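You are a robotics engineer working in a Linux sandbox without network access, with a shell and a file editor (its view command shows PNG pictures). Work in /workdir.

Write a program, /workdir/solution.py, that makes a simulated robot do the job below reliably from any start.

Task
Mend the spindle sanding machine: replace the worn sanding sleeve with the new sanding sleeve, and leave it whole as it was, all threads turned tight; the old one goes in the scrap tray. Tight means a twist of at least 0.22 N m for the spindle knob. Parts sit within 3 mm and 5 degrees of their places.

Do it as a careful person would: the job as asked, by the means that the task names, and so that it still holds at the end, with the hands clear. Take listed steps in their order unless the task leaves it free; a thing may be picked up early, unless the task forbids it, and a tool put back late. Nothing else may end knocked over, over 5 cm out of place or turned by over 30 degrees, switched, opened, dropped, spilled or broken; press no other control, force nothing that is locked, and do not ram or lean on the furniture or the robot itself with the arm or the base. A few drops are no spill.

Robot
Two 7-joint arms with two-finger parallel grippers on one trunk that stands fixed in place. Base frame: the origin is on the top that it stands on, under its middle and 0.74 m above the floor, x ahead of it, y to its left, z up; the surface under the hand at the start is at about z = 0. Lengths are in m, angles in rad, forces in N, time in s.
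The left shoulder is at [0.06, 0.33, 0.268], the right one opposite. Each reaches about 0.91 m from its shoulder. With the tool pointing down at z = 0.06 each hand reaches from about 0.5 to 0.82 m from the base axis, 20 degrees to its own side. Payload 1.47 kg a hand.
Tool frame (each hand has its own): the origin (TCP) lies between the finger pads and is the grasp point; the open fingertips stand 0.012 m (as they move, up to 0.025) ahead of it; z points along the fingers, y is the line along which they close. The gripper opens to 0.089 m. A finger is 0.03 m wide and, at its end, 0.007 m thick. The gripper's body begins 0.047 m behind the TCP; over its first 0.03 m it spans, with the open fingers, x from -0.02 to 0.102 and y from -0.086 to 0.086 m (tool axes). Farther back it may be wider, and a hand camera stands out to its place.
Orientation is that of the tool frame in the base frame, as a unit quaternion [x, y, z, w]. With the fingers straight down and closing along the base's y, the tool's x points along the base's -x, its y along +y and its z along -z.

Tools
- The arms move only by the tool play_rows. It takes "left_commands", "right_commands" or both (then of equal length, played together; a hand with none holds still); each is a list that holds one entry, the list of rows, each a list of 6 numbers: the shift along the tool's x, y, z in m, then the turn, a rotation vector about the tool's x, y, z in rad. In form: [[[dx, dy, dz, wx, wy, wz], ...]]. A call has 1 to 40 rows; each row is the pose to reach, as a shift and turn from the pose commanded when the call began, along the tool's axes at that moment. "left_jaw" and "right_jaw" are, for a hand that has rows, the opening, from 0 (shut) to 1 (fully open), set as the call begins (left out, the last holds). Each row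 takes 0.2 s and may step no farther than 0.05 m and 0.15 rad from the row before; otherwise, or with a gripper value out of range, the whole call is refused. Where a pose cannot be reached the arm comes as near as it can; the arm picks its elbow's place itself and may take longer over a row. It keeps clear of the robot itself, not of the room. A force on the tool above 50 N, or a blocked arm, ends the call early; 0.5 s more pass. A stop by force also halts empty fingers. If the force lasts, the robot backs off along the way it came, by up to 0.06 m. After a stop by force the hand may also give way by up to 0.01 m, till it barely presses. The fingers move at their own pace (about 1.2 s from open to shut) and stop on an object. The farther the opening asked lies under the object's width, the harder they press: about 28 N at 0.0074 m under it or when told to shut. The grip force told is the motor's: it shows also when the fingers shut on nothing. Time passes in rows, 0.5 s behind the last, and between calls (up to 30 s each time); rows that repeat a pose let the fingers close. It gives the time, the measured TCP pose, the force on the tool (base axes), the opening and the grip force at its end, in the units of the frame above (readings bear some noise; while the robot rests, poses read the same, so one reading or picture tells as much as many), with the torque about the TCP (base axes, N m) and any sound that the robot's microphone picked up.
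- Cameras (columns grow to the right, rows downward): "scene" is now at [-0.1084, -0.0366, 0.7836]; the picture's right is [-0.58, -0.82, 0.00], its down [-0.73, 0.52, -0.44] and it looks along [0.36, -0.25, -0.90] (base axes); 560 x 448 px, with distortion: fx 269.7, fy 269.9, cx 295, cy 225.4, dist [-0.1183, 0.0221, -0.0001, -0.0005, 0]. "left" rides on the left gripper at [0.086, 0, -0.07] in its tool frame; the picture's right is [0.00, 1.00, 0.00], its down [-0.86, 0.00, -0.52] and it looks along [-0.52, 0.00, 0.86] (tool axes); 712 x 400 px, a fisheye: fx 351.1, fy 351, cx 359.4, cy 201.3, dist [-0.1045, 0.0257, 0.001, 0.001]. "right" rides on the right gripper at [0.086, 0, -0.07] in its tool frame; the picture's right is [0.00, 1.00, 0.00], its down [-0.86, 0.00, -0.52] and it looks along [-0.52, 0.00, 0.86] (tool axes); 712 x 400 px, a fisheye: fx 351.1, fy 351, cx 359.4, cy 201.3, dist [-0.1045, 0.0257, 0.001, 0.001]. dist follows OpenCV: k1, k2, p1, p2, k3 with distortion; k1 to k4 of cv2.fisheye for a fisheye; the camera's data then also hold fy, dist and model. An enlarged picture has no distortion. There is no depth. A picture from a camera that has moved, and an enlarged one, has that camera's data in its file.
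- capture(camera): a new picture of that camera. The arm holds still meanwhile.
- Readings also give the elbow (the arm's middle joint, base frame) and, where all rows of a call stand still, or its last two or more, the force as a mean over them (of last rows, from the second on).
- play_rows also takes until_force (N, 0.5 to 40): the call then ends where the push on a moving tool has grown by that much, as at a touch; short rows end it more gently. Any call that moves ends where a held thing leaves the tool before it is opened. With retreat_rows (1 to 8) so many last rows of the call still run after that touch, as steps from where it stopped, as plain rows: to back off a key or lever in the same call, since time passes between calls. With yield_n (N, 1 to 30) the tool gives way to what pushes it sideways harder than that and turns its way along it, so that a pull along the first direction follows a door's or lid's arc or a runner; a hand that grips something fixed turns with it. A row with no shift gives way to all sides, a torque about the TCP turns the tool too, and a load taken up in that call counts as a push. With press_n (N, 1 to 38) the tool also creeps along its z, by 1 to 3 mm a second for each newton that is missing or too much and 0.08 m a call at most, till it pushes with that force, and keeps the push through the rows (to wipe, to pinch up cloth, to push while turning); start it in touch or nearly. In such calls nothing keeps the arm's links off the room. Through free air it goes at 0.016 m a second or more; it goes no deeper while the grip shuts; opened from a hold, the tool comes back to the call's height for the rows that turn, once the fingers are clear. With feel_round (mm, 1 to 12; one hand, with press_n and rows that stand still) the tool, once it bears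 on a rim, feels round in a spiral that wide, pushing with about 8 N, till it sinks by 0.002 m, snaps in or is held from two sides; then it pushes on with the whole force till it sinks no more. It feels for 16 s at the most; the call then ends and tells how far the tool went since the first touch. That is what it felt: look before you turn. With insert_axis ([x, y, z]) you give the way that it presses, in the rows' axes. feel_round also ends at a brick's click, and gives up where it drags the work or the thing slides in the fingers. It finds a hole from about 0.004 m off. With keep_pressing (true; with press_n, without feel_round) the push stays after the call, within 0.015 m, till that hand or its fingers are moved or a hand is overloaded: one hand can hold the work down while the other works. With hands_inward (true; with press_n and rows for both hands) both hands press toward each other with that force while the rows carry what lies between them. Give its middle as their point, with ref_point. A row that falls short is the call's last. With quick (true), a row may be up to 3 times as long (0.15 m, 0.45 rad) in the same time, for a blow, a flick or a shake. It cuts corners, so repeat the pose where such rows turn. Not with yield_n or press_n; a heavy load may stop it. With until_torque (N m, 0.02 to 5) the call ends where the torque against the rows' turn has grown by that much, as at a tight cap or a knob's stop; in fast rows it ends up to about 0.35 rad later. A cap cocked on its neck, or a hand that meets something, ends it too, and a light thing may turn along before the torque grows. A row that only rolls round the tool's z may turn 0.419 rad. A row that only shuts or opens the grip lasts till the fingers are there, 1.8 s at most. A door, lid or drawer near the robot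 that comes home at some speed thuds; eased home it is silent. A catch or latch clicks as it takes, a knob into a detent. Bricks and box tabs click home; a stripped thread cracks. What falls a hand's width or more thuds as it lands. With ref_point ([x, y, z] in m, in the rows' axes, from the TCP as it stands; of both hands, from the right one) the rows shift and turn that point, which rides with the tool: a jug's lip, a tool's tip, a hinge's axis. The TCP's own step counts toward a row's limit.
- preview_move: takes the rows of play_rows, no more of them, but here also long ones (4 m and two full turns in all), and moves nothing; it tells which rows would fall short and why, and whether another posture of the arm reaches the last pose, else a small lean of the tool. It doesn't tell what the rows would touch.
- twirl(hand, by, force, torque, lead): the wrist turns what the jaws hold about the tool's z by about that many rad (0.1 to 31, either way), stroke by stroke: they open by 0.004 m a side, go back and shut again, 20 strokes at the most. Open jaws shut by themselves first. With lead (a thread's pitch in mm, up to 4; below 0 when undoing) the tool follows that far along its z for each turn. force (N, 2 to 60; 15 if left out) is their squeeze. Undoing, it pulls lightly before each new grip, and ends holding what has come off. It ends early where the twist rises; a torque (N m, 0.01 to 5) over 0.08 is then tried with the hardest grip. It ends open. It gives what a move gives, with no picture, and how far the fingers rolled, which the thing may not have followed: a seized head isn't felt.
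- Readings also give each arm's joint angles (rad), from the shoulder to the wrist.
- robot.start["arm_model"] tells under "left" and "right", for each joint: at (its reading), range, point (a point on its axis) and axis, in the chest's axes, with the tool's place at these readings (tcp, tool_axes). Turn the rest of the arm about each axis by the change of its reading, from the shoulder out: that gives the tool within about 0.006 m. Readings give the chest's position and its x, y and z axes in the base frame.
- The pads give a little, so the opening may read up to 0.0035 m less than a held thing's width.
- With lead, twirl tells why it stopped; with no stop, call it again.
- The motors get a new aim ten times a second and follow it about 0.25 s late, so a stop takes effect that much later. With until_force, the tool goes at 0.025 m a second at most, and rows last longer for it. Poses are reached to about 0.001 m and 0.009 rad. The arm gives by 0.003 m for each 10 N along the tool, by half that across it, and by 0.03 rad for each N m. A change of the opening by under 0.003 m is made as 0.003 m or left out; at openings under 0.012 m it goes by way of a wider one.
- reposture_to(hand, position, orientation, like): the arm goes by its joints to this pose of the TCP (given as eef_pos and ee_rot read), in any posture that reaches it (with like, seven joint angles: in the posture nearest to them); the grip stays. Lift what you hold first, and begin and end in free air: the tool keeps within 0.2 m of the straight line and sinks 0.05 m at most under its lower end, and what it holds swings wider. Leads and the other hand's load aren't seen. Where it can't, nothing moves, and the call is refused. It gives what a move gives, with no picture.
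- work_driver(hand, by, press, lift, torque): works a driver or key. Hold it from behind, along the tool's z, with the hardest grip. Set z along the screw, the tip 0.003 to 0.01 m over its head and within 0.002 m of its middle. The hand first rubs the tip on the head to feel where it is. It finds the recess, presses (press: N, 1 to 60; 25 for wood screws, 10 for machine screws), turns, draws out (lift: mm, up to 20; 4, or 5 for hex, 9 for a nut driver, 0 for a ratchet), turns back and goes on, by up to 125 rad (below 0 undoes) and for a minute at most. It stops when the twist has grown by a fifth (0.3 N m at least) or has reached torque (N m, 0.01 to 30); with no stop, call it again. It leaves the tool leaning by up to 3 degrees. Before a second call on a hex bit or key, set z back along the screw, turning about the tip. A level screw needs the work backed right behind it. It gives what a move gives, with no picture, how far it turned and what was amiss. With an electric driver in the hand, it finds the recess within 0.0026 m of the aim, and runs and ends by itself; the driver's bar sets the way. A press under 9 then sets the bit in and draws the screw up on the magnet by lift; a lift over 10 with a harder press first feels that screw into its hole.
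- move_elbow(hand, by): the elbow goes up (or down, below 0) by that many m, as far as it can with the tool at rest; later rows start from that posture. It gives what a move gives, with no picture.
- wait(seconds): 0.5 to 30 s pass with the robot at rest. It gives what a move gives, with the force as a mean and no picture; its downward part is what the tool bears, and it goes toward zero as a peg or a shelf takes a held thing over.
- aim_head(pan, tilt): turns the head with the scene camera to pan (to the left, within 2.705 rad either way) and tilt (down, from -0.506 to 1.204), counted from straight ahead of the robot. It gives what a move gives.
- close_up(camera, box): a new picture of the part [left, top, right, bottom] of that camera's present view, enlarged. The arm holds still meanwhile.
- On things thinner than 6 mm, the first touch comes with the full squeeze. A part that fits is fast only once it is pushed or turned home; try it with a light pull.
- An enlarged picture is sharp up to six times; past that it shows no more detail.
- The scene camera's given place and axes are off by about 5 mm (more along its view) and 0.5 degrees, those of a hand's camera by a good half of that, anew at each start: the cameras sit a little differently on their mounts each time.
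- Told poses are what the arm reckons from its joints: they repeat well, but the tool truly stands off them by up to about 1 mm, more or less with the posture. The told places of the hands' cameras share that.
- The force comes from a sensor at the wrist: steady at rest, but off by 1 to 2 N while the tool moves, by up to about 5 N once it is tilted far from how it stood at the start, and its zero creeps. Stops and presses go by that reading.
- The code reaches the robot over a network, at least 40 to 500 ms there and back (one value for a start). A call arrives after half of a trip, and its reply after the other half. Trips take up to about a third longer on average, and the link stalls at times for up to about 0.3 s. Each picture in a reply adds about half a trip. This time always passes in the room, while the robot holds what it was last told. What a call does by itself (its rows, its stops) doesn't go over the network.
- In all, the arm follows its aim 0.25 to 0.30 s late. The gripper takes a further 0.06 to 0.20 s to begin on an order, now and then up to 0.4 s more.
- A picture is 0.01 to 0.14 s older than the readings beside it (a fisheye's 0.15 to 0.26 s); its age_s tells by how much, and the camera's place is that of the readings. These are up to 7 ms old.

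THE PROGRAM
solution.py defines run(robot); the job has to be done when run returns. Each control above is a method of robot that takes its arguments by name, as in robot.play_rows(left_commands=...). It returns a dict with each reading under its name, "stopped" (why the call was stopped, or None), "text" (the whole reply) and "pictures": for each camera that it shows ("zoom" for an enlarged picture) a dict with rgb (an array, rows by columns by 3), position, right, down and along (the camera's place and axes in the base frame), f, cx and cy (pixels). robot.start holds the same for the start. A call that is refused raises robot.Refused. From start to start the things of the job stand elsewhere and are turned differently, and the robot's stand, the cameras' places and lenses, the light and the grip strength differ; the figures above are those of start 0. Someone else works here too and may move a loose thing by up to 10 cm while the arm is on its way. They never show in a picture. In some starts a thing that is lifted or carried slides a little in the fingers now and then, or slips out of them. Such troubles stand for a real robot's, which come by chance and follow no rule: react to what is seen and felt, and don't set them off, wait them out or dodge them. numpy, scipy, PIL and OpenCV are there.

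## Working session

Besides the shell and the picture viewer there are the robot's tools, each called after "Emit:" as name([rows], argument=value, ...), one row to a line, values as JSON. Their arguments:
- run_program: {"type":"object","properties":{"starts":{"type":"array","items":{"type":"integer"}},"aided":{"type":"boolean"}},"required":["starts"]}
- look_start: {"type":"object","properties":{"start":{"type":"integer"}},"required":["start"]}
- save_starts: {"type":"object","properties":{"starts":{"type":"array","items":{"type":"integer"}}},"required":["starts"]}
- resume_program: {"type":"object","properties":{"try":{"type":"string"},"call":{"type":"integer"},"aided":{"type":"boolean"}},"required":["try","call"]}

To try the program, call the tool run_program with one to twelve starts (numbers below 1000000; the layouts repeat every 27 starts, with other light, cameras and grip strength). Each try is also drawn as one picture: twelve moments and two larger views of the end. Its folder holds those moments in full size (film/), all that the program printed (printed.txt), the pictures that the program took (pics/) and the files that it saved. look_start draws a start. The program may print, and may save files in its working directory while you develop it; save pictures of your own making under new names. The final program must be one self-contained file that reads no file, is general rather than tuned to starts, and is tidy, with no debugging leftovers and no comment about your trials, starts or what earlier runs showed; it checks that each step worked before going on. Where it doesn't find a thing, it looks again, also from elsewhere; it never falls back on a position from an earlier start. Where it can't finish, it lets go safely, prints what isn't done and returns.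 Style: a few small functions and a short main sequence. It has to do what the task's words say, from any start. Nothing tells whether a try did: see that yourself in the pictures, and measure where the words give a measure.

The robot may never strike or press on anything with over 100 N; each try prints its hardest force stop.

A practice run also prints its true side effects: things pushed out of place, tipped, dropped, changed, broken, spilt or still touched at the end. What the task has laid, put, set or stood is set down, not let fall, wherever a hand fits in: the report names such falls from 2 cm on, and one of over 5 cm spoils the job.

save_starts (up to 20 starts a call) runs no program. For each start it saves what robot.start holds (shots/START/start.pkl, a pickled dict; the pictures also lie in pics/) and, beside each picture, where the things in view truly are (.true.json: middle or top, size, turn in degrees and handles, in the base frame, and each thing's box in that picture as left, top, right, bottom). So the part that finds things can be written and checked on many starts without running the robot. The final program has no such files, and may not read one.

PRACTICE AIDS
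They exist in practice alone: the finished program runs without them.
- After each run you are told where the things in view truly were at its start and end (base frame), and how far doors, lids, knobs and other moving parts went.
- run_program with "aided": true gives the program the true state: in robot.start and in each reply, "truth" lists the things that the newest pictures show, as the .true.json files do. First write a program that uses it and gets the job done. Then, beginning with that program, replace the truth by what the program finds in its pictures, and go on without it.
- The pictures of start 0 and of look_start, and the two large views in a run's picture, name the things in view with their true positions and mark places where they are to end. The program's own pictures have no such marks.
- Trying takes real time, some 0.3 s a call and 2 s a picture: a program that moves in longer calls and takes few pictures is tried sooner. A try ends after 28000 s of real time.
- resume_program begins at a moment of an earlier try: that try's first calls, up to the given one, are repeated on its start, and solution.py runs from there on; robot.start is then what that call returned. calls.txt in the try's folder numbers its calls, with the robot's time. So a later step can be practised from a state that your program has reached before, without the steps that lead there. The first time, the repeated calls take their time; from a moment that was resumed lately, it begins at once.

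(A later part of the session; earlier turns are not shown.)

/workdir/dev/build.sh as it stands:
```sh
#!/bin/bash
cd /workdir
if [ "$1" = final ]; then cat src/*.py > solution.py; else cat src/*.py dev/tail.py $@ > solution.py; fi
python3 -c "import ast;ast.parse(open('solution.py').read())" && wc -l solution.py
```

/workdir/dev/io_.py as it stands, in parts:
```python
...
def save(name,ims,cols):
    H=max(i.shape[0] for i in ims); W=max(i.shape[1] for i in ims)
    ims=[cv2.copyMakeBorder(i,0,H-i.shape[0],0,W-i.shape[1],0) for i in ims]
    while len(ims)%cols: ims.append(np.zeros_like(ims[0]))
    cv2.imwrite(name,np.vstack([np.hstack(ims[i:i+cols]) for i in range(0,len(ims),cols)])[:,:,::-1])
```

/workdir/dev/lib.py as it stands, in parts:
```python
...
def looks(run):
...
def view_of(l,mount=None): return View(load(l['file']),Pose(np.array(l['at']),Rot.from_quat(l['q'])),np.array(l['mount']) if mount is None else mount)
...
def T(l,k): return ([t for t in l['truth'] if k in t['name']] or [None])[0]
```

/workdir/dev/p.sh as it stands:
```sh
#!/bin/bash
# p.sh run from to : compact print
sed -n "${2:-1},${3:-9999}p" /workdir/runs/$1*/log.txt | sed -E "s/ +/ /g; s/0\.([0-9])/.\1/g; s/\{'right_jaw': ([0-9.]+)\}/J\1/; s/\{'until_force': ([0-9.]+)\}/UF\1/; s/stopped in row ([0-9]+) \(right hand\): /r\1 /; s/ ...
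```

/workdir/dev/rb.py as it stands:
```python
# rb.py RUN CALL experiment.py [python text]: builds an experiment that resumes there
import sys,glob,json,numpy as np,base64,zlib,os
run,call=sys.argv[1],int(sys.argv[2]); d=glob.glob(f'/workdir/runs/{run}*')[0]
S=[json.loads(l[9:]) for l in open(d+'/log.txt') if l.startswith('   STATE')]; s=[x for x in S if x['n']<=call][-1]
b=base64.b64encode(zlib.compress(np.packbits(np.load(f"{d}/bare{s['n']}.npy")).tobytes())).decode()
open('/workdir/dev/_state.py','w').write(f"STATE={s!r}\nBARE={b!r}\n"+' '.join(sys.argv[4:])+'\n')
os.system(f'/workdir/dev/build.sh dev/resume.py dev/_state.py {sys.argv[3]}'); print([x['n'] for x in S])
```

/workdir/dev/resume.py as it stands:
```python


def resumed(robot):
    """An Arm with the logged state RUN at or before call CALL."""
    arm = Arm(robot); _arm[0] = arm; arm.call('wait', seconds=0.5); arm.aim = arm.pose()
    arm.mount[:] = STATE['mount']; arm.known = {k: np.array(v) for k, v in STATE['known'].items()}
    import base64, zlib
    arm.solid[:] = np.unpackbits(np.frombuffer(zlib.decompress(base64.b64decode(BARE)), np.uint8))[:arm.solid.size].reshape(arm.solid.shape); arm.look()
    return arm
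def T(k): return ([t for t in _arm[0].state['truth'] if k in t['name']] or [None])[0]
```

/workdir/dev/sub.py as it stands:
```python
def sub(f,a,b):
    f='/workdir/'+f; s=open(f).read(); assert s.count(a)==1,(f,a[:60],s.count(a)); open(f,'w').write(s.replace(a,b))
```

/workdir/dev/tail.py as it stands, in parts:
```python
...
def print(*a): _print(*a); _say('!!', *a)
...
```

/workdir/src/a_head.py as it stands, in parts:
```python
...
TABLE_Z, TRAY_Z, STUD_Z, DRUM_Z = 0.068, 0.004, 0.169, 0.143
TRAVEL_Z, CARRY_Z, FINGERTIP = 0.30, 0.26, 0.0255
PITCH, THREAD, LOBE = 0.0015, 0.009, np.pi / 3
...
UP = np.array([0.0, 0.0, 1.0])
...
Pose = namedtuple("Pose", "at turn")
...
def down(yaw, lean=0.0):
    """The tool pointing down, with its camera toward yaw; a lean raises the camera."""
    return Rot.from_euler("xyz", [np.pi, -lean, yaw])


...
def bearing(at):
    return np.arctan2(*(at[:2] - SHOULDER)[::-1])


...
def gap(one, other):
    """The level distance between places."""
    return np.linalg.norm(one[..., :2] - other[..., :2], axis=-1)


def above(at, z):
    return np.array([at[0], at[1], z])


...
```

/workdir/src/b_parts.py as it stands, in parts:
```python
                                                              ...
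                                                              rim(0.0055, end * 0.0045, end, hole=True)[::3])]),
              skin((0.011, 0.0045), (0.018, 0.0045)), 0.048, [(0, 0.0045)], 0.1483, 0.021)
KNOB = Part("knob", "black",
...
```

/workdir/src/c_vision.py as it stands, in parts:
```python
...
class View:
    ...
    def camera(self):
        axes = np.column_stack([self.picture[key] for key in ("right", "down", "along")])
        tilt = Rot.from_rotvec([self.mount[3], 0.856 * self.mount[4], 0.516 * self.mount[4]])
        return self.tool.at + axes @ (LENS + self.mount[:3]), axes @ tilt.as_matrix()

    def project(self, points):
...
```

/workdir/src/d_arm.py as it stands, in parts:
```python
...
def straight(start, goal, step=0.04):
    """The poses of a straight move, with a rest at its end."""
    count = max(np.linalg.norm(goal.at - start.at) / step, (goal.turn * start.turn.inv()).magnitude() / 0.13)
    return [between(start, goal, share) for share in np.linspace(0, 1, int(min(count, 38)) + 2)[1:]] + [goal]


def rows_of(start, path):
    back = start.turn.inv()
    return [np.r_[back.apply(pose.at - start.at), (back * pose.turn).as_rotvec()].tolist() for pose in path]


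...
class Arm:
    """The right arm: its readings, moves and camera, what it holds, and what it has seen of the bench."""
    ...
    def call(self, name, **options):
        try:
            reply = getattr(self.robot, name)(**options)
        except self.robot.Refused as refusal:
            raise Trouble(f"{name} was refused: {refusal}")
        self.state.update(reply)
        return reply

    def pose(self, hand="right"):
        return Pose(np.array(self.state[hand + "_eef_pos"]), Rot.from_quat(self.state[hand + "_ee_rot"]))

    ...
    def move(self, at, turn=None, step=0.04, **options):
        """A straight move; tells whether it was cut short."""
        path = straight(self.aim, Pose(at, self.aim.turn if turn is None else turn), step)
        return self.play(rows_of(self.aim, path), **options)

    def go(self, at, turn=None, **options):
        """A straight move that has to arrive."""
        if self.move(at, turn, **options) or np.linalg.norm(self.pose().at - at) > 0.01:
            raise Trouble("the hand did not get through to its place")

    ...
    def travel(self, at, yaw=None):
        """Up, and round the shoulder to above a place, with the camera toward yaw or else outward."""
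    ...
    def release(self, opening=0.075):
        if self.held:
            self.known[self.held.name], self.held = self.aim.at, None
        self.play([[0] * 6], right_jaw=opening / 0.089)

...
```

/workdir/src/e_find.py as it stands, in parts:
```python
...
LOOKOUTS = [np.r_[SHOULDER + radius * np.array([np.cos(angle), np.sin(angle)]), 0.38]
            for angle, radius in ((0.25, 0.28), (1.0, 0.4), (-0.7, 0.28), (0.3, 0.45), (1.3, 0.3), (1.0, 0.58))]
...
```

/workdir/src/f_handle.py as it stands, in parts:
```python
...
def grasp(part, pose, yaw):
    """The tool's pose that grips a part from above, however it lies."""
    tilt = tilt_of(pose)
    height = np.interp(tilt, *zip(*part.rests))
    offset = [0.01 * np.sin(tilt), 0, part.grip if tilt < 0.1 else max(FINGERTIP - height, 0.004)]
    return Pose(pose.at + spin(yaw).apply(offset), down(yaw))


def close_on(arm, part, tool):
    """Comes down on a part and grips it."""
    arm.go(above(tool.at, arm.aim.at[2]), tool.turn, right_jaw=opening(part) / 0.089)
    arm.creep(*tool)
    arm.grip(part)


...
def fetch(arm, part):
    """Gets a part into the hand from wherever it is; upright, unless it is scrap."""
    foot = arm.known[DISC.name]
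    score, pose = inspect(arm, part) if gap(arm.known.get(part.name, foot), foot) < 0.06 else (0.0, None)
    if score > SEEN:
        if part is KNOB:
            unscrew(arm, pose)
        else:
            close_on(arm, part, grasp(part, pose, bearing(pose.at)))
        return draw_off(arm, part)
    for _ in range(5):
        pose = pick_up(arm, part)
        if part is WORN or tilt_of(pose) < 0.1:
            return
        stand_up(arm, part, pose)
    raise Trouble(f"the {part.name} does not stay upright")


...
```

View /workdir/runs/043_start3/film.png

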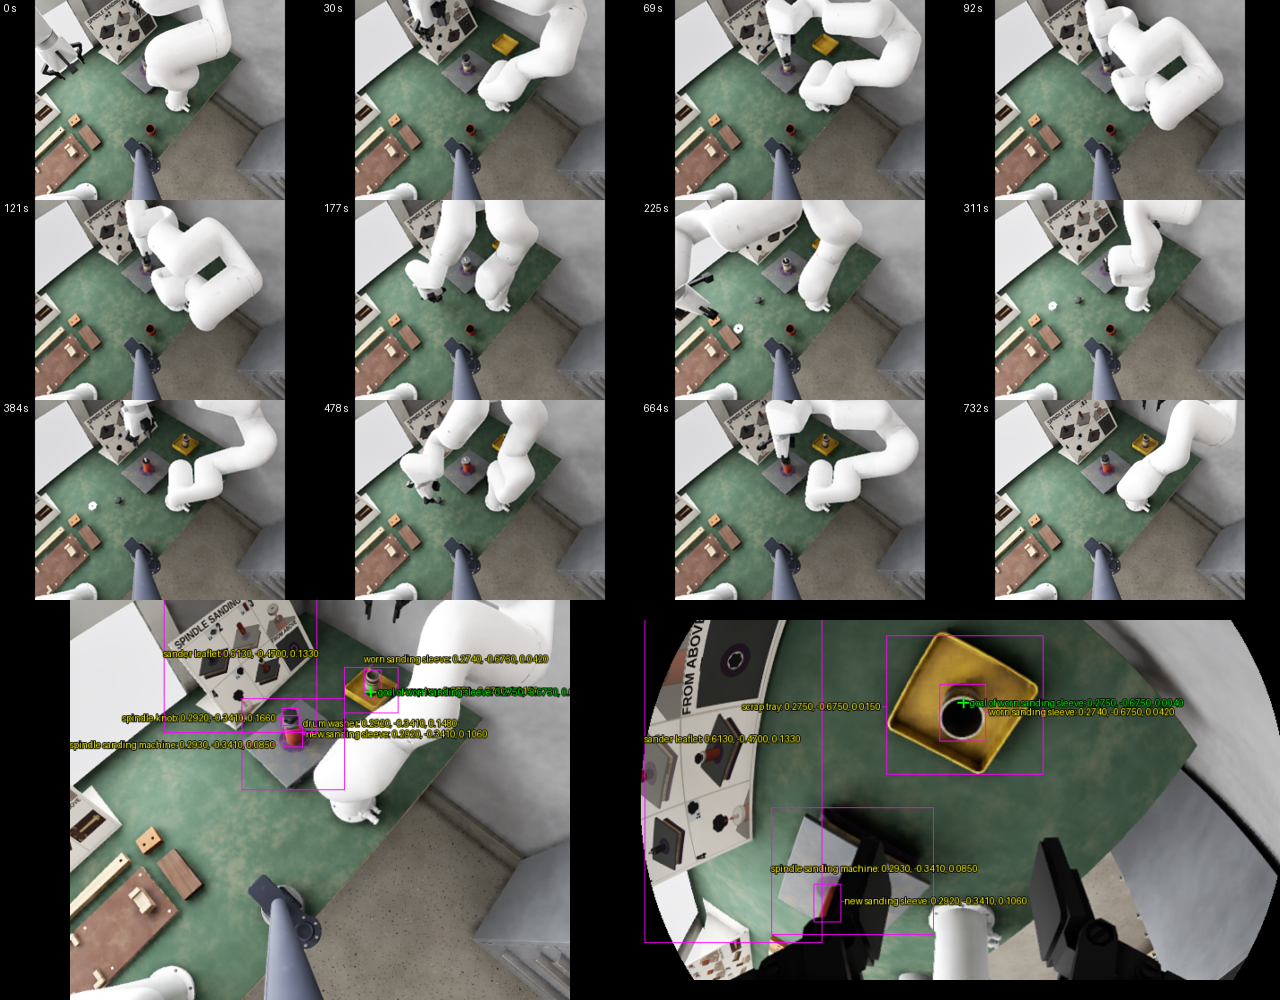

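```bash
cd /workdir; W=230 dev/p.sh 043_start3 275 345; grep -h "HELD" runs/043_start*/log.txt | cut -c1-60 | awk '{print $1,$3,$4,$5,$6,$7,$8}' | tr '\n' ';'
```

```text
 #204 play3 t=388.7 p=[ .2913 -.344 .3 ] yaw=-.060 z=[-.002 -.002] F=[-.3, .7, -.3] T=.01 w=.066 
 #205 play13 t=392.2 p=[.3904 .0096 .3007] yaw=.799 z=[.004 .002] F=[-.3, .6, -.4] T=.01 w=.066 
 #206 capture new [.291, -.344, .106]/0 drum[.389, .01, .005]/180 spin[.3, -.111, .013]/0 worn[.274, -.675, .042]/0
 #207 close_up 
 * examine washer .89 [.3899 .0099 .0045] tilt=0 hd=-.00 (.1s)
 #208 preview every row is in reach
 #209 play2 t=394.1 p=[.39 .0099 .3007] yaw=.786 z=[.004 .002] F=[-.3, .2, -.2] T=.01 w=.066 
 #210 play40 {'until_force': 8, 'right_jaw': .79} t=403.5 p=[.3897 .009 .091 ] yaw=.786 z=[.004 .002] F=[-.1, .3, -.1] T=.0 w=.07 
 #211 capture new [.291, -.344, .106]/0 drum[.389, .01, .005]/180 spin[.3, -.111, .013]/0 worn[.274, -.675, .042]/0
 #212 close_up 
 * examine washer .87 [.3898 .0098 .0045] tilt=0 hd=-.00 (.1s)
 #213 play2 J.79 t=405.3 p=[.3898 .0091 .0912] yaw=.786 z=[.004 .002] F=[-.4, .3, -.3] T=.0 w=.07 
 #214 play15 UF8 t=409.0 p=[.3899 .0099 .0257] yaw=.786 z=[-.003 -.003] F=[-.1, .5, .0] T=.01 w=.07 
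 #215 play1 J.0 t=411.1 p=[.39 .0099 .0259] yaw=.786 z=[-.002 -.005] F=[-.1, .5, .0] T=.01 w=.0469 
== fit washer t=411.1
 #216 play7 t=413.3 p=[.3901 .0088 .26 ] yaw=.786 z=[-.001 .002] F=[-.3, .4, .0] T=.0 w=.0075 STOP r7 the held thing left the tool; the commanded pose is now the measured one 
 #217 play1 J.84 t=415.2 p=[.3902 .0089 .2598] yaw=.786 z=[-.001 .002] F=[-.4, .5, .1] T=.0 w=.0748 
!! Mishap: the washer slipped out of the fingers.
== let_go t=415.2
 #218 play1 J.84 t=416.1 p=[.3902 .0089 .2598] yaw=.786 z=[-.001 .002] F=[-.4, .4, .2] T=.0 w=.0748 
 #219 play3 t=417.4 p=[.39 .0089 .3004] yaw=.786 z=[-.001 .002] F=[-.3, .5, -.4] T=.0 w=.0748 
== fetch washer t=417.4
 STATE {"n": 219, "mount": [.001097536407703759, .0002641605608273929, .001763028385418336, -.001838635930201114, .001747804010998648], "known": {"machine": [.2913727781969482, -.3442671175451334, .068], "new sleeve": [.2905, -.34
== pick_up washer t=417.4
 #220 play2 t=418.5 p=[.3901 .0089 .3001] yaw=.797 z=[-.001 .002] F=[-.1, .5, -.4] T=-.01 w=.0748 
 #221 capture new [.291, -.344, .106]/0 drum[.39, .009, .005]/180 spin[.3, -.111, .013]/0 worn[.274, -.675, .042]/0
 #222 close_up 
 * examine washer .89 [.3914 .0077 .0045] tilt=0 hd=-.00 (.1s)
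 #223 preview every row is in reach
 #224 play3 t=42.6 p=[.3908 .0079 .2999] yaw=1.047 z=[0. 0.] F=[-.6, .4, -.3] T=.01 w=.0748 
 #225 play40 {'until_force': 8, 'right_jaw': .79} t=43.0 p=[.3912 .0077 .091 ] yaw=1.047 z=[0. 0.] F=[.2, .3, -.3] T=.01 w=.07 
 #226 capture new [.291, -.344, .106]/0 drum[.39, .009, .005]/180 spin[.3, -.111, .013]/0 worn[.274, -.675, .042]/0
 #227 close_up 
 * examine washer .86 [.3911 .0082 .0045] tilt=0 hd=-.00 (.1s)
 #228 play2 J.79 t=431.7 p=[.3913 .0077 .0912] yaw=1.047 z=[0. 0.] F=[.0, .3, -.3] T=.01 w=.07 
 #229 play15 UF8 t=435.4 p=[.3912 .0078 .0256] yaw=1.047 z=[0. 0.] F=[-.4, .4, -.1] T=.0 w=.07 
 #230 play1 J.0 t=437.5 p=[.3912 .0078 .0258] yaw=1.047 z=[0. 0.] F=[-.4, .3, -.1] T=.0 w=.0476 
== fit washer t=437.5
 #231 play7 t=439.6 p=[.3912 .0086 .2594] yaw=1.047 z=[0. 0.] F=[-.3, .4, -.6] T=-.01 w=.0476 
 #232 play13 t=442.9 p=[ .2907 -.3439 .2604] yaw=-.062 z=[ .002 -0. ] F=[-.1, .3, -.8] T=.0 w=.0469 
 #233 capture HELD [.3 .1 .4]/180 new [.291, -.344, .106]/0 drum[.291, -.344, .239]/180 spin[.3, -.111, .013]/0 worn[.274, -.675, .042]/0
 * examine machine .79 [ .2912 -.3443 .068 ] tilt=0 hd=-.03 (.1s)
 #234 play3 t=444.6 p=[ .2907 -.3438 .2194] yaw=-.062 z=[.002 .002] F=[-.1, .4, -.5] T=.01 w=.0469 
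 #235 capture HELD [ .2 -.8 .4]/180 new [.291, -.344, .106]/0 drum[.291, -.343, .198]/180 spin[.3, -.111, .013]/0 worn[.274, -.675, .042]/0
 * measure machine .79 [ .2911 -.3446 .068 ] tilt=0 hd=.00 (.0s)
 * in_hand washer .69 [ .2913 -.3438 .1981] tilt=0 hd=-.06 rel=[.5 0. .3] tip=[-.3 -0. ] (.0s)
 #236 play5 UF8 t=446.7 p=[ .2899 -.3445 .1998] yaw=-.060 z=[ .002 -0. ] F=[-.2, .4, -.6] T=.01 w=.0469 
 #237 play20 UF4 t=451.0 p=[ .2907 -.344 .1698] yaw=-.060 z=[.004 .002] F=[.0, .5, .3] T=.0 w=.0469 STOP r18 force
 #238 play1 J.79 t=452.3 p=[ .2907 -.344 .1697] yaw=-.060 z=[.004 .002] F=[.0, .7, -.1] T=.01 w=.07 
 #239 play5 t=454.0 p=[ .2906 -.3441 .2998] yaw=-.062 z=[-.004 0. ] F=[-.1, .3, -.3] T=.0 w=.07 
 #240 play2 t=455.1 p=[ .2907 -.3442 .2998] yaw=-.062 z=[-.004 0. ] F=[-.2, .4, -.3] T=.0 w=.07 
 #241 capture new [.291, -.344, .106]/0 drum[.291, -.344, .149]/180 spin[.3, -.111, .013]/0 worn[.274, -.675, .042]/0
 * examine machine .78 [ .2912 -.3443 .068 ] tilt=0 hd=-.02 (.0s)
 #242 play3 t=456.7 p=[ .291 -.3448 .2198] yaw=-.062 z=[-.004 0. ] F=[-.2, .2, .0] T=.0 w=.07 
 #243 capture new [.291, -.344, .106]/0 drum[.291, -.344, .149]/180 spin[.3, -.111, .013]/0 worn[.274, -.675, .042]/0
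 * measure machine .79 [ .291 -.3445 .068 ] tilt=0 hd=.00 (.0s)
 * on_spindle washer .73 [ .2912 -.3441 .1485] tilt=0 hd=.00 (.0s)
== fetch knob t=456.7
 STATE {"n": 243, "mount": [.001097536407703759, .0002641605608273929, .001763028385418336, -.001838635930201114, .001747804010998648], "known": {"machine": [.2911627063950994, -.3443247151567088, .068], "new sleeve": [.2905, -.34
== pick_up knob t=456.7
 #244 play4 t=458.5 p=[ .2908 -.3439 .3001] yaw=-.062 z=[-.004 0. ] F=[-.3, .1, -.2] T=.0 w=.07 
 #245 play8 t=46.8 p=[ .3016 -.1115 .2997] yaw=.735 z=[ .001 -.008] F=[-.1, .0, -.2] T=.0 w=.07 
 #246 capture new [.291, -.344, .106]/0 drum[.291, -.344, .149]/180 spin[.3, -.111, .013]/0 worn[.274, -.675, .042]/0
 #247 close_up 
 * examine knob .85 [ .3009 -.111 .013 ] tilt=0 hd=.59 (2.3s)
 #248 preview every row is in reach
 #249 play3 t=465.0 p=[ .3016 -.1112 .2998] yaw=.584 z=[-.006 -.002] F=[-.3, .2, .0] T=.01 w=.07 
 #250 play40 {'until_force': 8, 'right_jaw': .66} t=474.1 p=[ .3019 -.1111 .0941] yaw=.587 z=[-.006 -.002] F=[.2, .2, -.2] T=.0 w=.0588 
 #251 capture new [.291, -.344, .106]/0 drum[.291, -.344, .149]/180 spin[.3, -.111, .013]/0 worn[.274, -.675, .042]/0
 #252 close_up 
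 * examine knob .86 [ .3006 -.1106 .013 ] tilt=0 hd=.59 (2.5s)
#99 HELD [0. 0.1 0.6]/0 new [0.137,;#120 HELD [-0.2 0.5 -0.4]/0 new [0.137,;#141 HELD [ 0.7 0.1 -0.7]/0 new;#143 HELD [ 0.1 -0.4 -1. ]/0;#147 HELD [-0. 0.5 -1.8]/0 new [0.137,;#172 HELD [ 0.2 0.2 -0.8]/0 new;#174 HELD [-0.1 -0.2 -0.9]/0 new [0.29,;#197 HELD [ 0.5 -0.5 0.3]/0 new;#199 HELD [ 0.2 -0.1 0.8]/0 new;#222 HELD [-0.1 0.1 -0.5]/0 new [0.29,;#224 HELD [-0. 0.2 -0.2]/0 new [0.29,;#98 HELD [ 0.6 -0.9 0. ]/0;#119 HELD [ 0.3 -0.6 -0.3]/0 new;#140 HELD [ 0.6 -0.7 0. ]/1;#142 HELD [ 0.8 -0.8 -0.5]/0 new;#146 HELD [ 1.7 -0.6 -0.7]/0 new;#171 HELD [ 0.8 -0.5 0.2]/0 new;#173 HELD [ 0.5 -0.3 0.4]/0 new;#196 HELD [-0.4 -0.5 -0.2]/0 new [0.29,;#198 HELD [ 0. -0.4 0.4]/0 new;#221 HELD [ 0.6 -0.3 0.8]/0 new;#223 HELD [ 0.6 -0.6 0.1]/0 new;#98 HELD [-0.1 -0.1 2.3]/0 new [0.043,;#139 HELD [ 0.1 0.7 -0.7]/180 new;#160 HELD [ 0.7 0.1 -0.8]/0 new;#162 HELD [ 1.3 -0.3 -0.8]/0 new;#166 HELD [ 1.5 0.2 -0.5]/1 new;#193 HELD [ 0.4 -0.3 -0.6]/0 new;#195 HELD [-0.1 -0.2 -0.7]/0 new [0.291,;#233 HELD [0.3 0.1 0.4]/180 new [0.291,;#235 HELD [ 0.2 -0.8 0.4]/180 new;#258 HELD [-0.8 -0.3 -0.5]/0 new [0.291,;#260 HELD [-1. 0.1 0.2]/0 new [0.291,;#99 HELD [-0.4 -0.2 2.2]/0 new [0.234,;#120 HELD [-1.2 0.7 0.9]/0 new [0.234,;#141 HELD [ 0.3 -0.7 0.1]/0 new;#143 HELD [ 0.5 -0.7 -0.8]/0 new;#147 HELD [ 0.1 0. -0. ]/0;#173 HELD [ 0.4 0.4 -0. ]/0;#175 HELD [ 0.4 0.6 -0. ]/0;#200 HELD [-0.1 -0.3 -0.3]/0 new [0.24,;#202 HELD [-0.5 0. 0.2]/0 new [0.24,;#225 HELD [ 0.8 -0.3 -0. ]/0;#227 HELD [0.9 0.2 0.1]/0 new [0.24,;
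```

```bash
cd /workdir; cat > dev/t32.py <<'E'
exec(open('dev/lib.py').read())
ims=[]
for run in ('043_start3','043_start12','043_start19'):
    k=0
    for n,l in looks(run).items():
        t=T(l,'washer')
        if l['zoom'] and t and t['centre'][2]<.02 and l['at'][2]<.15 and gap(np.array(l['zoom']),np.array(t['centre']))<.02:
            v=view_of(l); c=np.array(t['centre']); u=v.project(c); r=int(.03*v.picture['f']/np.linalg.norm(c-v.camera()[0]))
            ims.append(cv2.resize(cv2.getRectSubPix(v.picture['rgb'],(2*r,2*r),tuple(u.tolist())),(350,350),interpolation=cv2.INTER_CUBIC)); print(run,n,t['tilt'])
save('dev/v.png',ims[:8],4)
E
python3 dev/t32.py
```

```text
043_start3 133 180
043_start3 212 180
043_start3 227 180
043_start12 191 0
043_start19 190 0
```

View /workdir/dev/v.png

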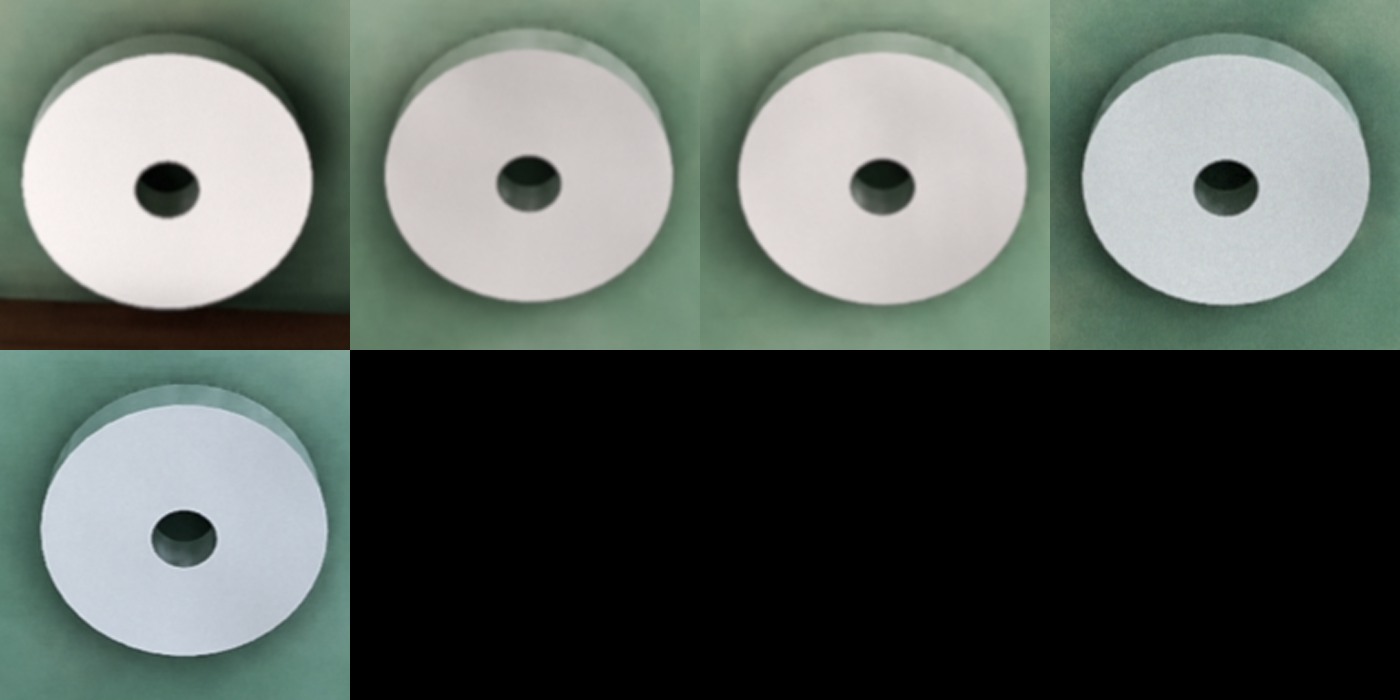

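```bash
cd /workdir; grep -l "HELD" runs/*/log.txt runs/*/printed.txt 2>/dev/null | tr '\n' ' '; echo; for f in runs/031*/printed.txt runs/031*/log.txt; do [ -f $f ] && grep -E "in_hand|left the tool" $f | sed -E 's/ +/ /g' | grep -E "rel=\[[^]]* -?([2-9]|1[0-9])\.[0-9]? ?\]|left the tool" | cut -c1-150 | sed "s|^|${f:5:11} |"; done; cat > dev/x7.py <<'E'
def run(robot):
    arm = resumed(robot); arm.held = None
    arm.travel(np.array([0.3, -0.02, 0.1])); arm.go(np.array([0.3, -0.02, 0.05]))
    for w in (0.07, 0.056, 0.048, 0.037, 0.02):
        arm.release(w); arm.go(np.array([0.3, -0.02, 0.029])); arm.move(np.array([0.3, -0.02, 0.012]), step=0.0005, until_force=3)
        print(w, arm.width, arm.pose().at, arm.state['right_force']); arm.go(np.array([0.3, -0.02, 0.04]))
E
python3 dev/rb.py 037_start1 330 dev/x7.py
```

```text
runs/037_start1/log.txt runs/041_start1/log.txt runs/043_start12/log.txt runs/043_start19/log.txt runs/043_start3/log.txt runs/043_start44/log.txt runs/024_start1/printed.txt runs/024_start2/printed.txt runs/024_start4/printed.txt runs/024_start5/printed.txt runs/041_start1/printed.txt 
031_start44 the new sleeve slipped out of the fingers 32.3 stopped in row 6 (right hand): the held thing left the tool; the commanded pose is now the measured one
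998 solution.py
[21, 108, 129, 157, 182, 207]
```

```bash
cd /workdir; python3 dev/rb.py 037_start1 332 dev/x7.py; tail -5 runs/037_start1/log.txt | cut -c1-200; head -30 runs/031_start43/printed.txt | cut -c1-200
```

```text
998 solution.py
[21, 108, 129, 157, 182, 207]
 * examine worn sleeve 0.62 [ 0.2232 -0.5203  0.0375] tilt=0 hd=0.07  (1.5s)
  #342 play2  t=729.7 p=[ 0.2254 -0.5276  0.299 ] yaw=-1.399 z=[0.001 0.004] F=[0.5, -0.3, -0.3] T=0.0 w=0.0583 g=0.1  
  #343 capture new [0.241, -0.195, 0.106]/0 drum[0.241, -0.194, 0.148]/0 spin[0.241, -0.194, 0.166]/0 worn[0.225, -0.522, 0.042]/0
 * examine tray 0.69 [ 0.2254 -0.5278  0.015 ] tilt=0 hd=0.03  (0.2s)
!! The new sleeve is fitted, the knob is tight and the worn sleeve is in the tray.
0 36.5 [1 0 0]/0 [ 1 0 -1]/0 [1 0 0]/0 [1 0 4]/1 [1 1 4]/1 [ 1 1 10]/0 [1 0 9]/0
1 68.8 [0 0 0]/0 [-1 0 1]/0 [0 0 0]/0 [0 0 0]/0 [0 0 0]/0 [-1 0 2]/0 [0 0 3]/0
2 102.0 [0 0 0]/0 [0 0 1]/0 [0 0 0]/0 [0 0 0]/0 [0 0 0]/0 [-1 0 4]/0 [0 0 4]/0
3 135.1 [ 1 -1 0]/0 [0 1 0]/0 [0 0 0]/0 [1 0 1]/0 [0 0 0]/0 [0 0 0]/0 [0 0 0]/0
```

Emit:
resume_program(try="037_start1", call=332, aided=true)

```text
start 1: the program crashed; ended at 714 s after 1 calls; force stops 0; side effects: none; picture: runs/044_start1/film.png
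truly, at the start (base frame, m): new sanding sleeve middle [0.198, 0.099, 0.038], turned 176.0 degrees; drum washer middle [0.24, -0.195, 0.149], turned -90.0 degrees; spindle knob middle [0.24, -0.195, 0.166], turned -90.0 degrees; worn sanding sleeve middle [0.24, -0.195, 0.106], turned -90.0 degrees; sleeve tray top [0.225, -0.525, 0.004], turned -88.0 degrees; sander leaflet middle [0.498, -0.185, 0.133], turned -89.0 degrees; spindle sanding machine middle [0.241, -0.195, 0.085], turned -90.0 degrees
truly, at the end (base frame, m): new sanding sleeve middle [0.241, -0.195, 0.106], turned 107.0 degrees; drum washer middle [0.241, -0.194, 0.148], turned -24.0 degrees; spindle knob middle [0.241, -0.194, 0.166], turned 94.0 degrees; worn sanding sleeve middle [0.225, -0.522, 0.042], turned -58.0 degrees; sleeve tray top [0.225, -0.525, 0.004], turned -88.0 degrees; spindle sanding machine middle [0.242, -0.195, 0.085], turned -92.0 degrees; sander leaflet middle [0.498, -0.185, 0.133], turned -89.0 degrees; scrap tray middle [0.225, -0.525, 0.015], turned -88.0 degrees
Traceback (most recent call last):
  File "solution.py", line 994, in run
    arm = resumed(robot); arm.held = None
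  File "solution.py", line 987, in resumed
    arm.solid[:] = np.unpackbits(np.frombuffer(zlib.decompress(base64.b64decode(BARE)), np.uint8))[:arm.solid.size].reshape(arm.solid.shape); arm.look()
                   ~~~~~~~~~~~~~~~~~~~~~~~~~~~~~~~~~~~~~~~~~~~~~~~~~~~~~~~~~~~~~~~~~~~~~~~~~~~~~~~~~~~~~~~~~~~~~~~~~~~~~~~~^^^^^^^^^^^^^^^^^
ValueError: cannot reshape array of size 68128 into shape (5,261,261)
```

```bash
cd /workdir; cat > dev/x7.py <<'E'
def run(robot):
    arm = Arm(robot); left = arm.pose("left")
    arm.call("play_rows", left_commands=[rows_of(left, straight(left, Pose(np.array([0.24, 0.25, 0.64]), down(np.pi))))])
    arm.move(above(arm.pose().at, 0.4), right_jaw=1.0)
    arm.call("reposture_to", hand="right", position=LOOKOUTS[0].tolist(), orientation=down(bearing(LOOKOUTS[0])).as_quat().tolist(), like=[0.25, -0.6, 0, 2.1, 0, 1.6, 0])
    arm.aim = arm.pose(); at = np.array([0.27, 0.02, 0.0])
    arm.travel(at); arm.go(above(at, 0.05))
    for w in (0.07, 0.056, 0.048, 0.037, 0.02):
        arm.release(w); arm.go(above(at, 0.029)); arm.move(above(at, 0.012), step=0.0005, until_force=3)
        print(w, arm.width, arm.pose().at, arm.state['right_force'], arm.pose().turn.apply(UP)); arm.go(above(at, 0.04))
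E
dev/build.sh dev/x7.py
```

```text
989 solution.py
```

Emit:
run_program(starts=[1], aided=true)

```text
start 1: the program ran to its end; ended at 58 s after 25 calls; force stops 0; side effects: none; picture: runs/045_start1/film.png
truly, at the start (base frame, m): new sanding sleeve middle [0.198, 0.099, 0.038], turned 176.0 degrees; drum washer middle [0.24, -0.195, 0.149], turned -90.0 degrees; spindle knob middle [0.24, -0.195, 0.166], turned -90.0 degrees; worn sanding sleeve middle [0.24, -0.195, 0.106], turned -90.0 degrees; sleeve tray top [0.225, -0.525, 0.004], turned -88.0 degrees; sander leaflet middle [0.498, -0.185, 0.133], turned -89.0 degrees; spindle sanding machine middle [0.241, -0.195, 0.085], turned -90.0 degrees
truly, at the end (base frame, m): new sanding sleeve middle [0.198, 0.099, 0.038], turned 176.0 degrees; drum washer middle [0.24, -0.195, 0.149], turned -90.0 degrees; spindle knob middle [0.24, -0.195, 0.166], turned -90.0 degrees; worn sanding sleeve middle [0.24, -0.195, 0.106], turned -90.0 degrees; sleeve tray top [0.225, -0.525, 0.004], turned -88.0 degrees; spindle sanding machine middle [0.241, -0.195, 0.085], turned -90.0 degrees; smooth mallet cheek middle [0.21, 0.277, 0.01], turned -93.0 degrees; mallet core block middle [0.348, 0.282, 0.01], turned -96.0 degrees; sander leaflet middle [0.498, -0.185, 0.133], turned -89.0 degrees
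0.07 0.0701 [0.2704 0.0202 0.0189] [-0.1, 0.1, 0.5] [ 0.  0. -1.]
0.056 0.0559 [0.2702 0.0204 0.0219] [0.0, 0.1, 0.1] [-0.001   0.0017 -1.    ]
0.048 0.048 [0.27   0.0205 0.0231] [0.0, -0.2, 0.4] [-0.001   0.0017 -1.    ]
0.037 0.0367 [0.2703 0.0197 0.0246] [0.1, -0.1, 0.0] [-0.001   0.0017 -1.    ]
0.02 0.0199 [0.2707 0.0204 0.0255] [0.1, -0.1, 0.1] [-0.001   0.0017 -1.    ]
```

```bash
cd /workdir; python3 - <<'E'
import sys; sys.path.insert(0,'dev')
from sub import sub
sub('src/a_head.py','0.30, 0.26, 0.0255','0.30, 0.26, 0.024')
sub('src/b_parts.py','0.1483, 0.021)','0.1483, 0.013)')
sub('src/f_handle.py','''part.grip if tilt < 0.1 else max(FINGERTIP - height, 0.004)]''','''max(part.grip if tilt < 0.1 else 0.004, FINGERTIP - height)]''')
sub('src/f_handle.py','''close_on(arm, part, grasp(part, pose, bearing(pose.at)))''','''close_on(arm, part, Pose(pose.at + part.grip * UP, down(bearing(pose.at))))''')
E
dev/build.sh
```

```text
979 solution.py
```

Emit:
run_program(starts=[43,4,45,11], aided=true)

```text
start 43: the program ran to its end; ended at 722 s after 396 calls; force stops 0; side effects: none; picture: runs/046_start43/film.png
truly, at the start (base frame, m): new sanding sleeve middle [0.121, -0.117, 0.038], turned 178.0 degrees; drum washer middle [0.29, -0.245, 0.149], turned -90.0 degrees; spindle knob middle [0.29, -0.245, 0.166], turned -90.0 degrees; worn sanding sleeve middle [0.29, -0.245, 0.106], turned -90.0 degrees; sleeve tray top [0.275, -0.575, 0.004], turned -88.0 degrees; spindle sanding machine middle [0.291, -0.245, 0.085], turned -90.0 degrees; scrap tray middle [0.275, -0.575, 0.015], turned -88.0 degrees; sander leaflet middle [0.544, -0.305, 0.133], turned -84.0 degrees
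truly, at the end (base frame, m): new sanding sleeve middle [0.293, -0.244, 0.106], turned 154.0 degrees; drum washer middle [0.294, -0.244, 0.148], turned -24.0 degrees; spindle knob middle [0.294, -0.244, 0.166], turned 22.0 degrees; worn sanding sleeve middle [0.279, -0.576, 0.042], turned -110.0 degrees; sleeve tray top [0.275, -0.575, 0.004], turned -88.0 degrees; scrap tray middle [0.275, -0.575, 0.015], turned -88.0 degrees; spindle sanding machine middle [0.295, -0.244, 0.085], turned -91.0 degrees; sander leaflet middle [0.544, -0.305, 0.133], turned -84.0 degrees
Mishap: the fingers missed the new sleeve.
The new sleeve is fitted, the knob is tight and the worn sleeve is in the tray.

start 4: the program ran to its end; ended at 686 s after 415 calls; force stops 0; side effects: none; picture: runs/046_start4/film.png
truly, at the start (base frame, m): new sanding sleeve middle [0.098, -0.057, 0.038], turned -150.0 degrees; drum washer middle [0.29, -0.195, 0.149], turned -90.0 degrees; spindle knob middle [0.29, -0.195, 0.166], turned -90.0 degrees; worn sanding sleeve middle [0.29, -0.195, 0.106], turned -90.0 degrees; sleeve tray top [0.275, -0.525, 0.004], turned -88.0 degrees; spindle sanding machine middle [0.291, -0.195, 0.085], turned -90.0 degrees; sander leaflet middle [0.521, -0.156, 0.133], turned -92.0 degrees; scrap tray middle [0.275, -0.525, 0.015], turned -88.0 degrees
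truly, at the end (base frame, m): new sanding sleeve middle [0.294, -0.192, 0.106], turned -118.0 degrees; drum washer middle [0.294, -0.192, 0.148], turned -26.0 degrees; spindle knob middle [0.294, -0.192, 0.166], turned -163.0 degrees; worn sanding sleeve middle [0.275, -0.527, 0.042], turned -31.0 degrees; sleeve tray top [0.275, -0.525, 0.004], turned -88.0 degrees; scrap tray middle [0.275, -0.525, 0.015], turned -88.0 degrees; spindle sanding machine middle [0.295, -0.193, 0.085], turned -102.0 degrees
The new sleeve is fitted, the knob is tight and the worn sleeve is in the tray.

start 45: the program ran to its end; ended at 675 s after 385 calls; force stops 0; side effects: none; picture: runs/046_start45/film.png
truly, at the start (base frame, m): new sanding sleeve middle [0.059, 0.105, 0.038], turned -41.0 degrees; drum washer middle [0.166, -0.11, 0.149], turned -45.0 degrees; spindle knob middle [0.166, -0.11, 0.166], turned -45.0 degrees; worn sanding sleeve middle [0.166, -0.11, 0.106], turned -45.0 degrees; sleeve tray top [0.389, -0.354, 0.004], turned -43.0 degrees; scrap tray middle [0.389, -0.354, 0.015], turned -43.0 degrees; sander leaflet middle [0.394, 0.065, 0.133], turned -31.0 degrees
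truly, at the end (base frame, m): new sanding sleeve middle [0.167, -0.105, 0.106], turned -73.0 degrees; drum washer middle [0.168, -0.105, 0.148], turned 5.0 degrees; spindle knob middle [0.167, -0.106, 0.166], turned -59.0 degrees; worn sanding sleeve middle [0.389, -0.354, 0.042], turned 176.0 degrees; sleeve tray top [0.389, -0.354, 0.004], turned -43.0 degrees; scrap tray middle [0.389, -0.354, 0.015], turned -43.0 degrees; spindle sanding machine middle [0.168, -0.105, 0.085], turned -48.0 degrees
The new sleeve is fitted, the knob is tight and the worn sleeve is in the tray.

start 11: the program ran to its end; ended at 641 s after 387 calls; force stops 0; side effects: none; picture: runs/046_start11/film.png
truly, at the start (base frame, m): new sanding sleeve middle [0.14, 0.176, 0.038], turned 179.0 degrees; drum washer middle [0.24, -0.195, 0.149], turned -90.0 degrees; spindle knob middle [0.24, -0.195, 0.166], turned -90.0 degrees; worn sanding sleeve middle [0.24, -0.195, 0.106], turned -90.0 degrees; sleeve tray top [0.225, -0.525, 0.004], turned -88.0 degrees; sander leaflet middle [0.503, -0.23, 0.133], turned -77.0 degrees; spindle sanding machine middle [0.241, -0.195, 0.085], turned -90.0 degrees
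truly, at the end (base frame, m): new sanding sleeve middle [0.243, -0.193, 0.106], turned 180.0 degrees; drum washer middle [0.243, -0.192, 0.148], turned -7.0 degrees; spindle knob middle [0.243, -0.193, 0.166], turned -148.0 degrees; worn sanding sleeve middle [0.225, -0.527, 0.042], turned 158.0 degrees; sleeve tray top [0.225, -0.525, 0.004], turned -88.0 degrees; scrap tray middle [0.225, -0.525, 0.015], turned -88.0 degrees; spindle sanding machine middle [0.244, -0.193, 0.085], turned -94.0 degrees
The new sleeve is fitted, the knob is tight and the worn sleeve is in the tray.
```

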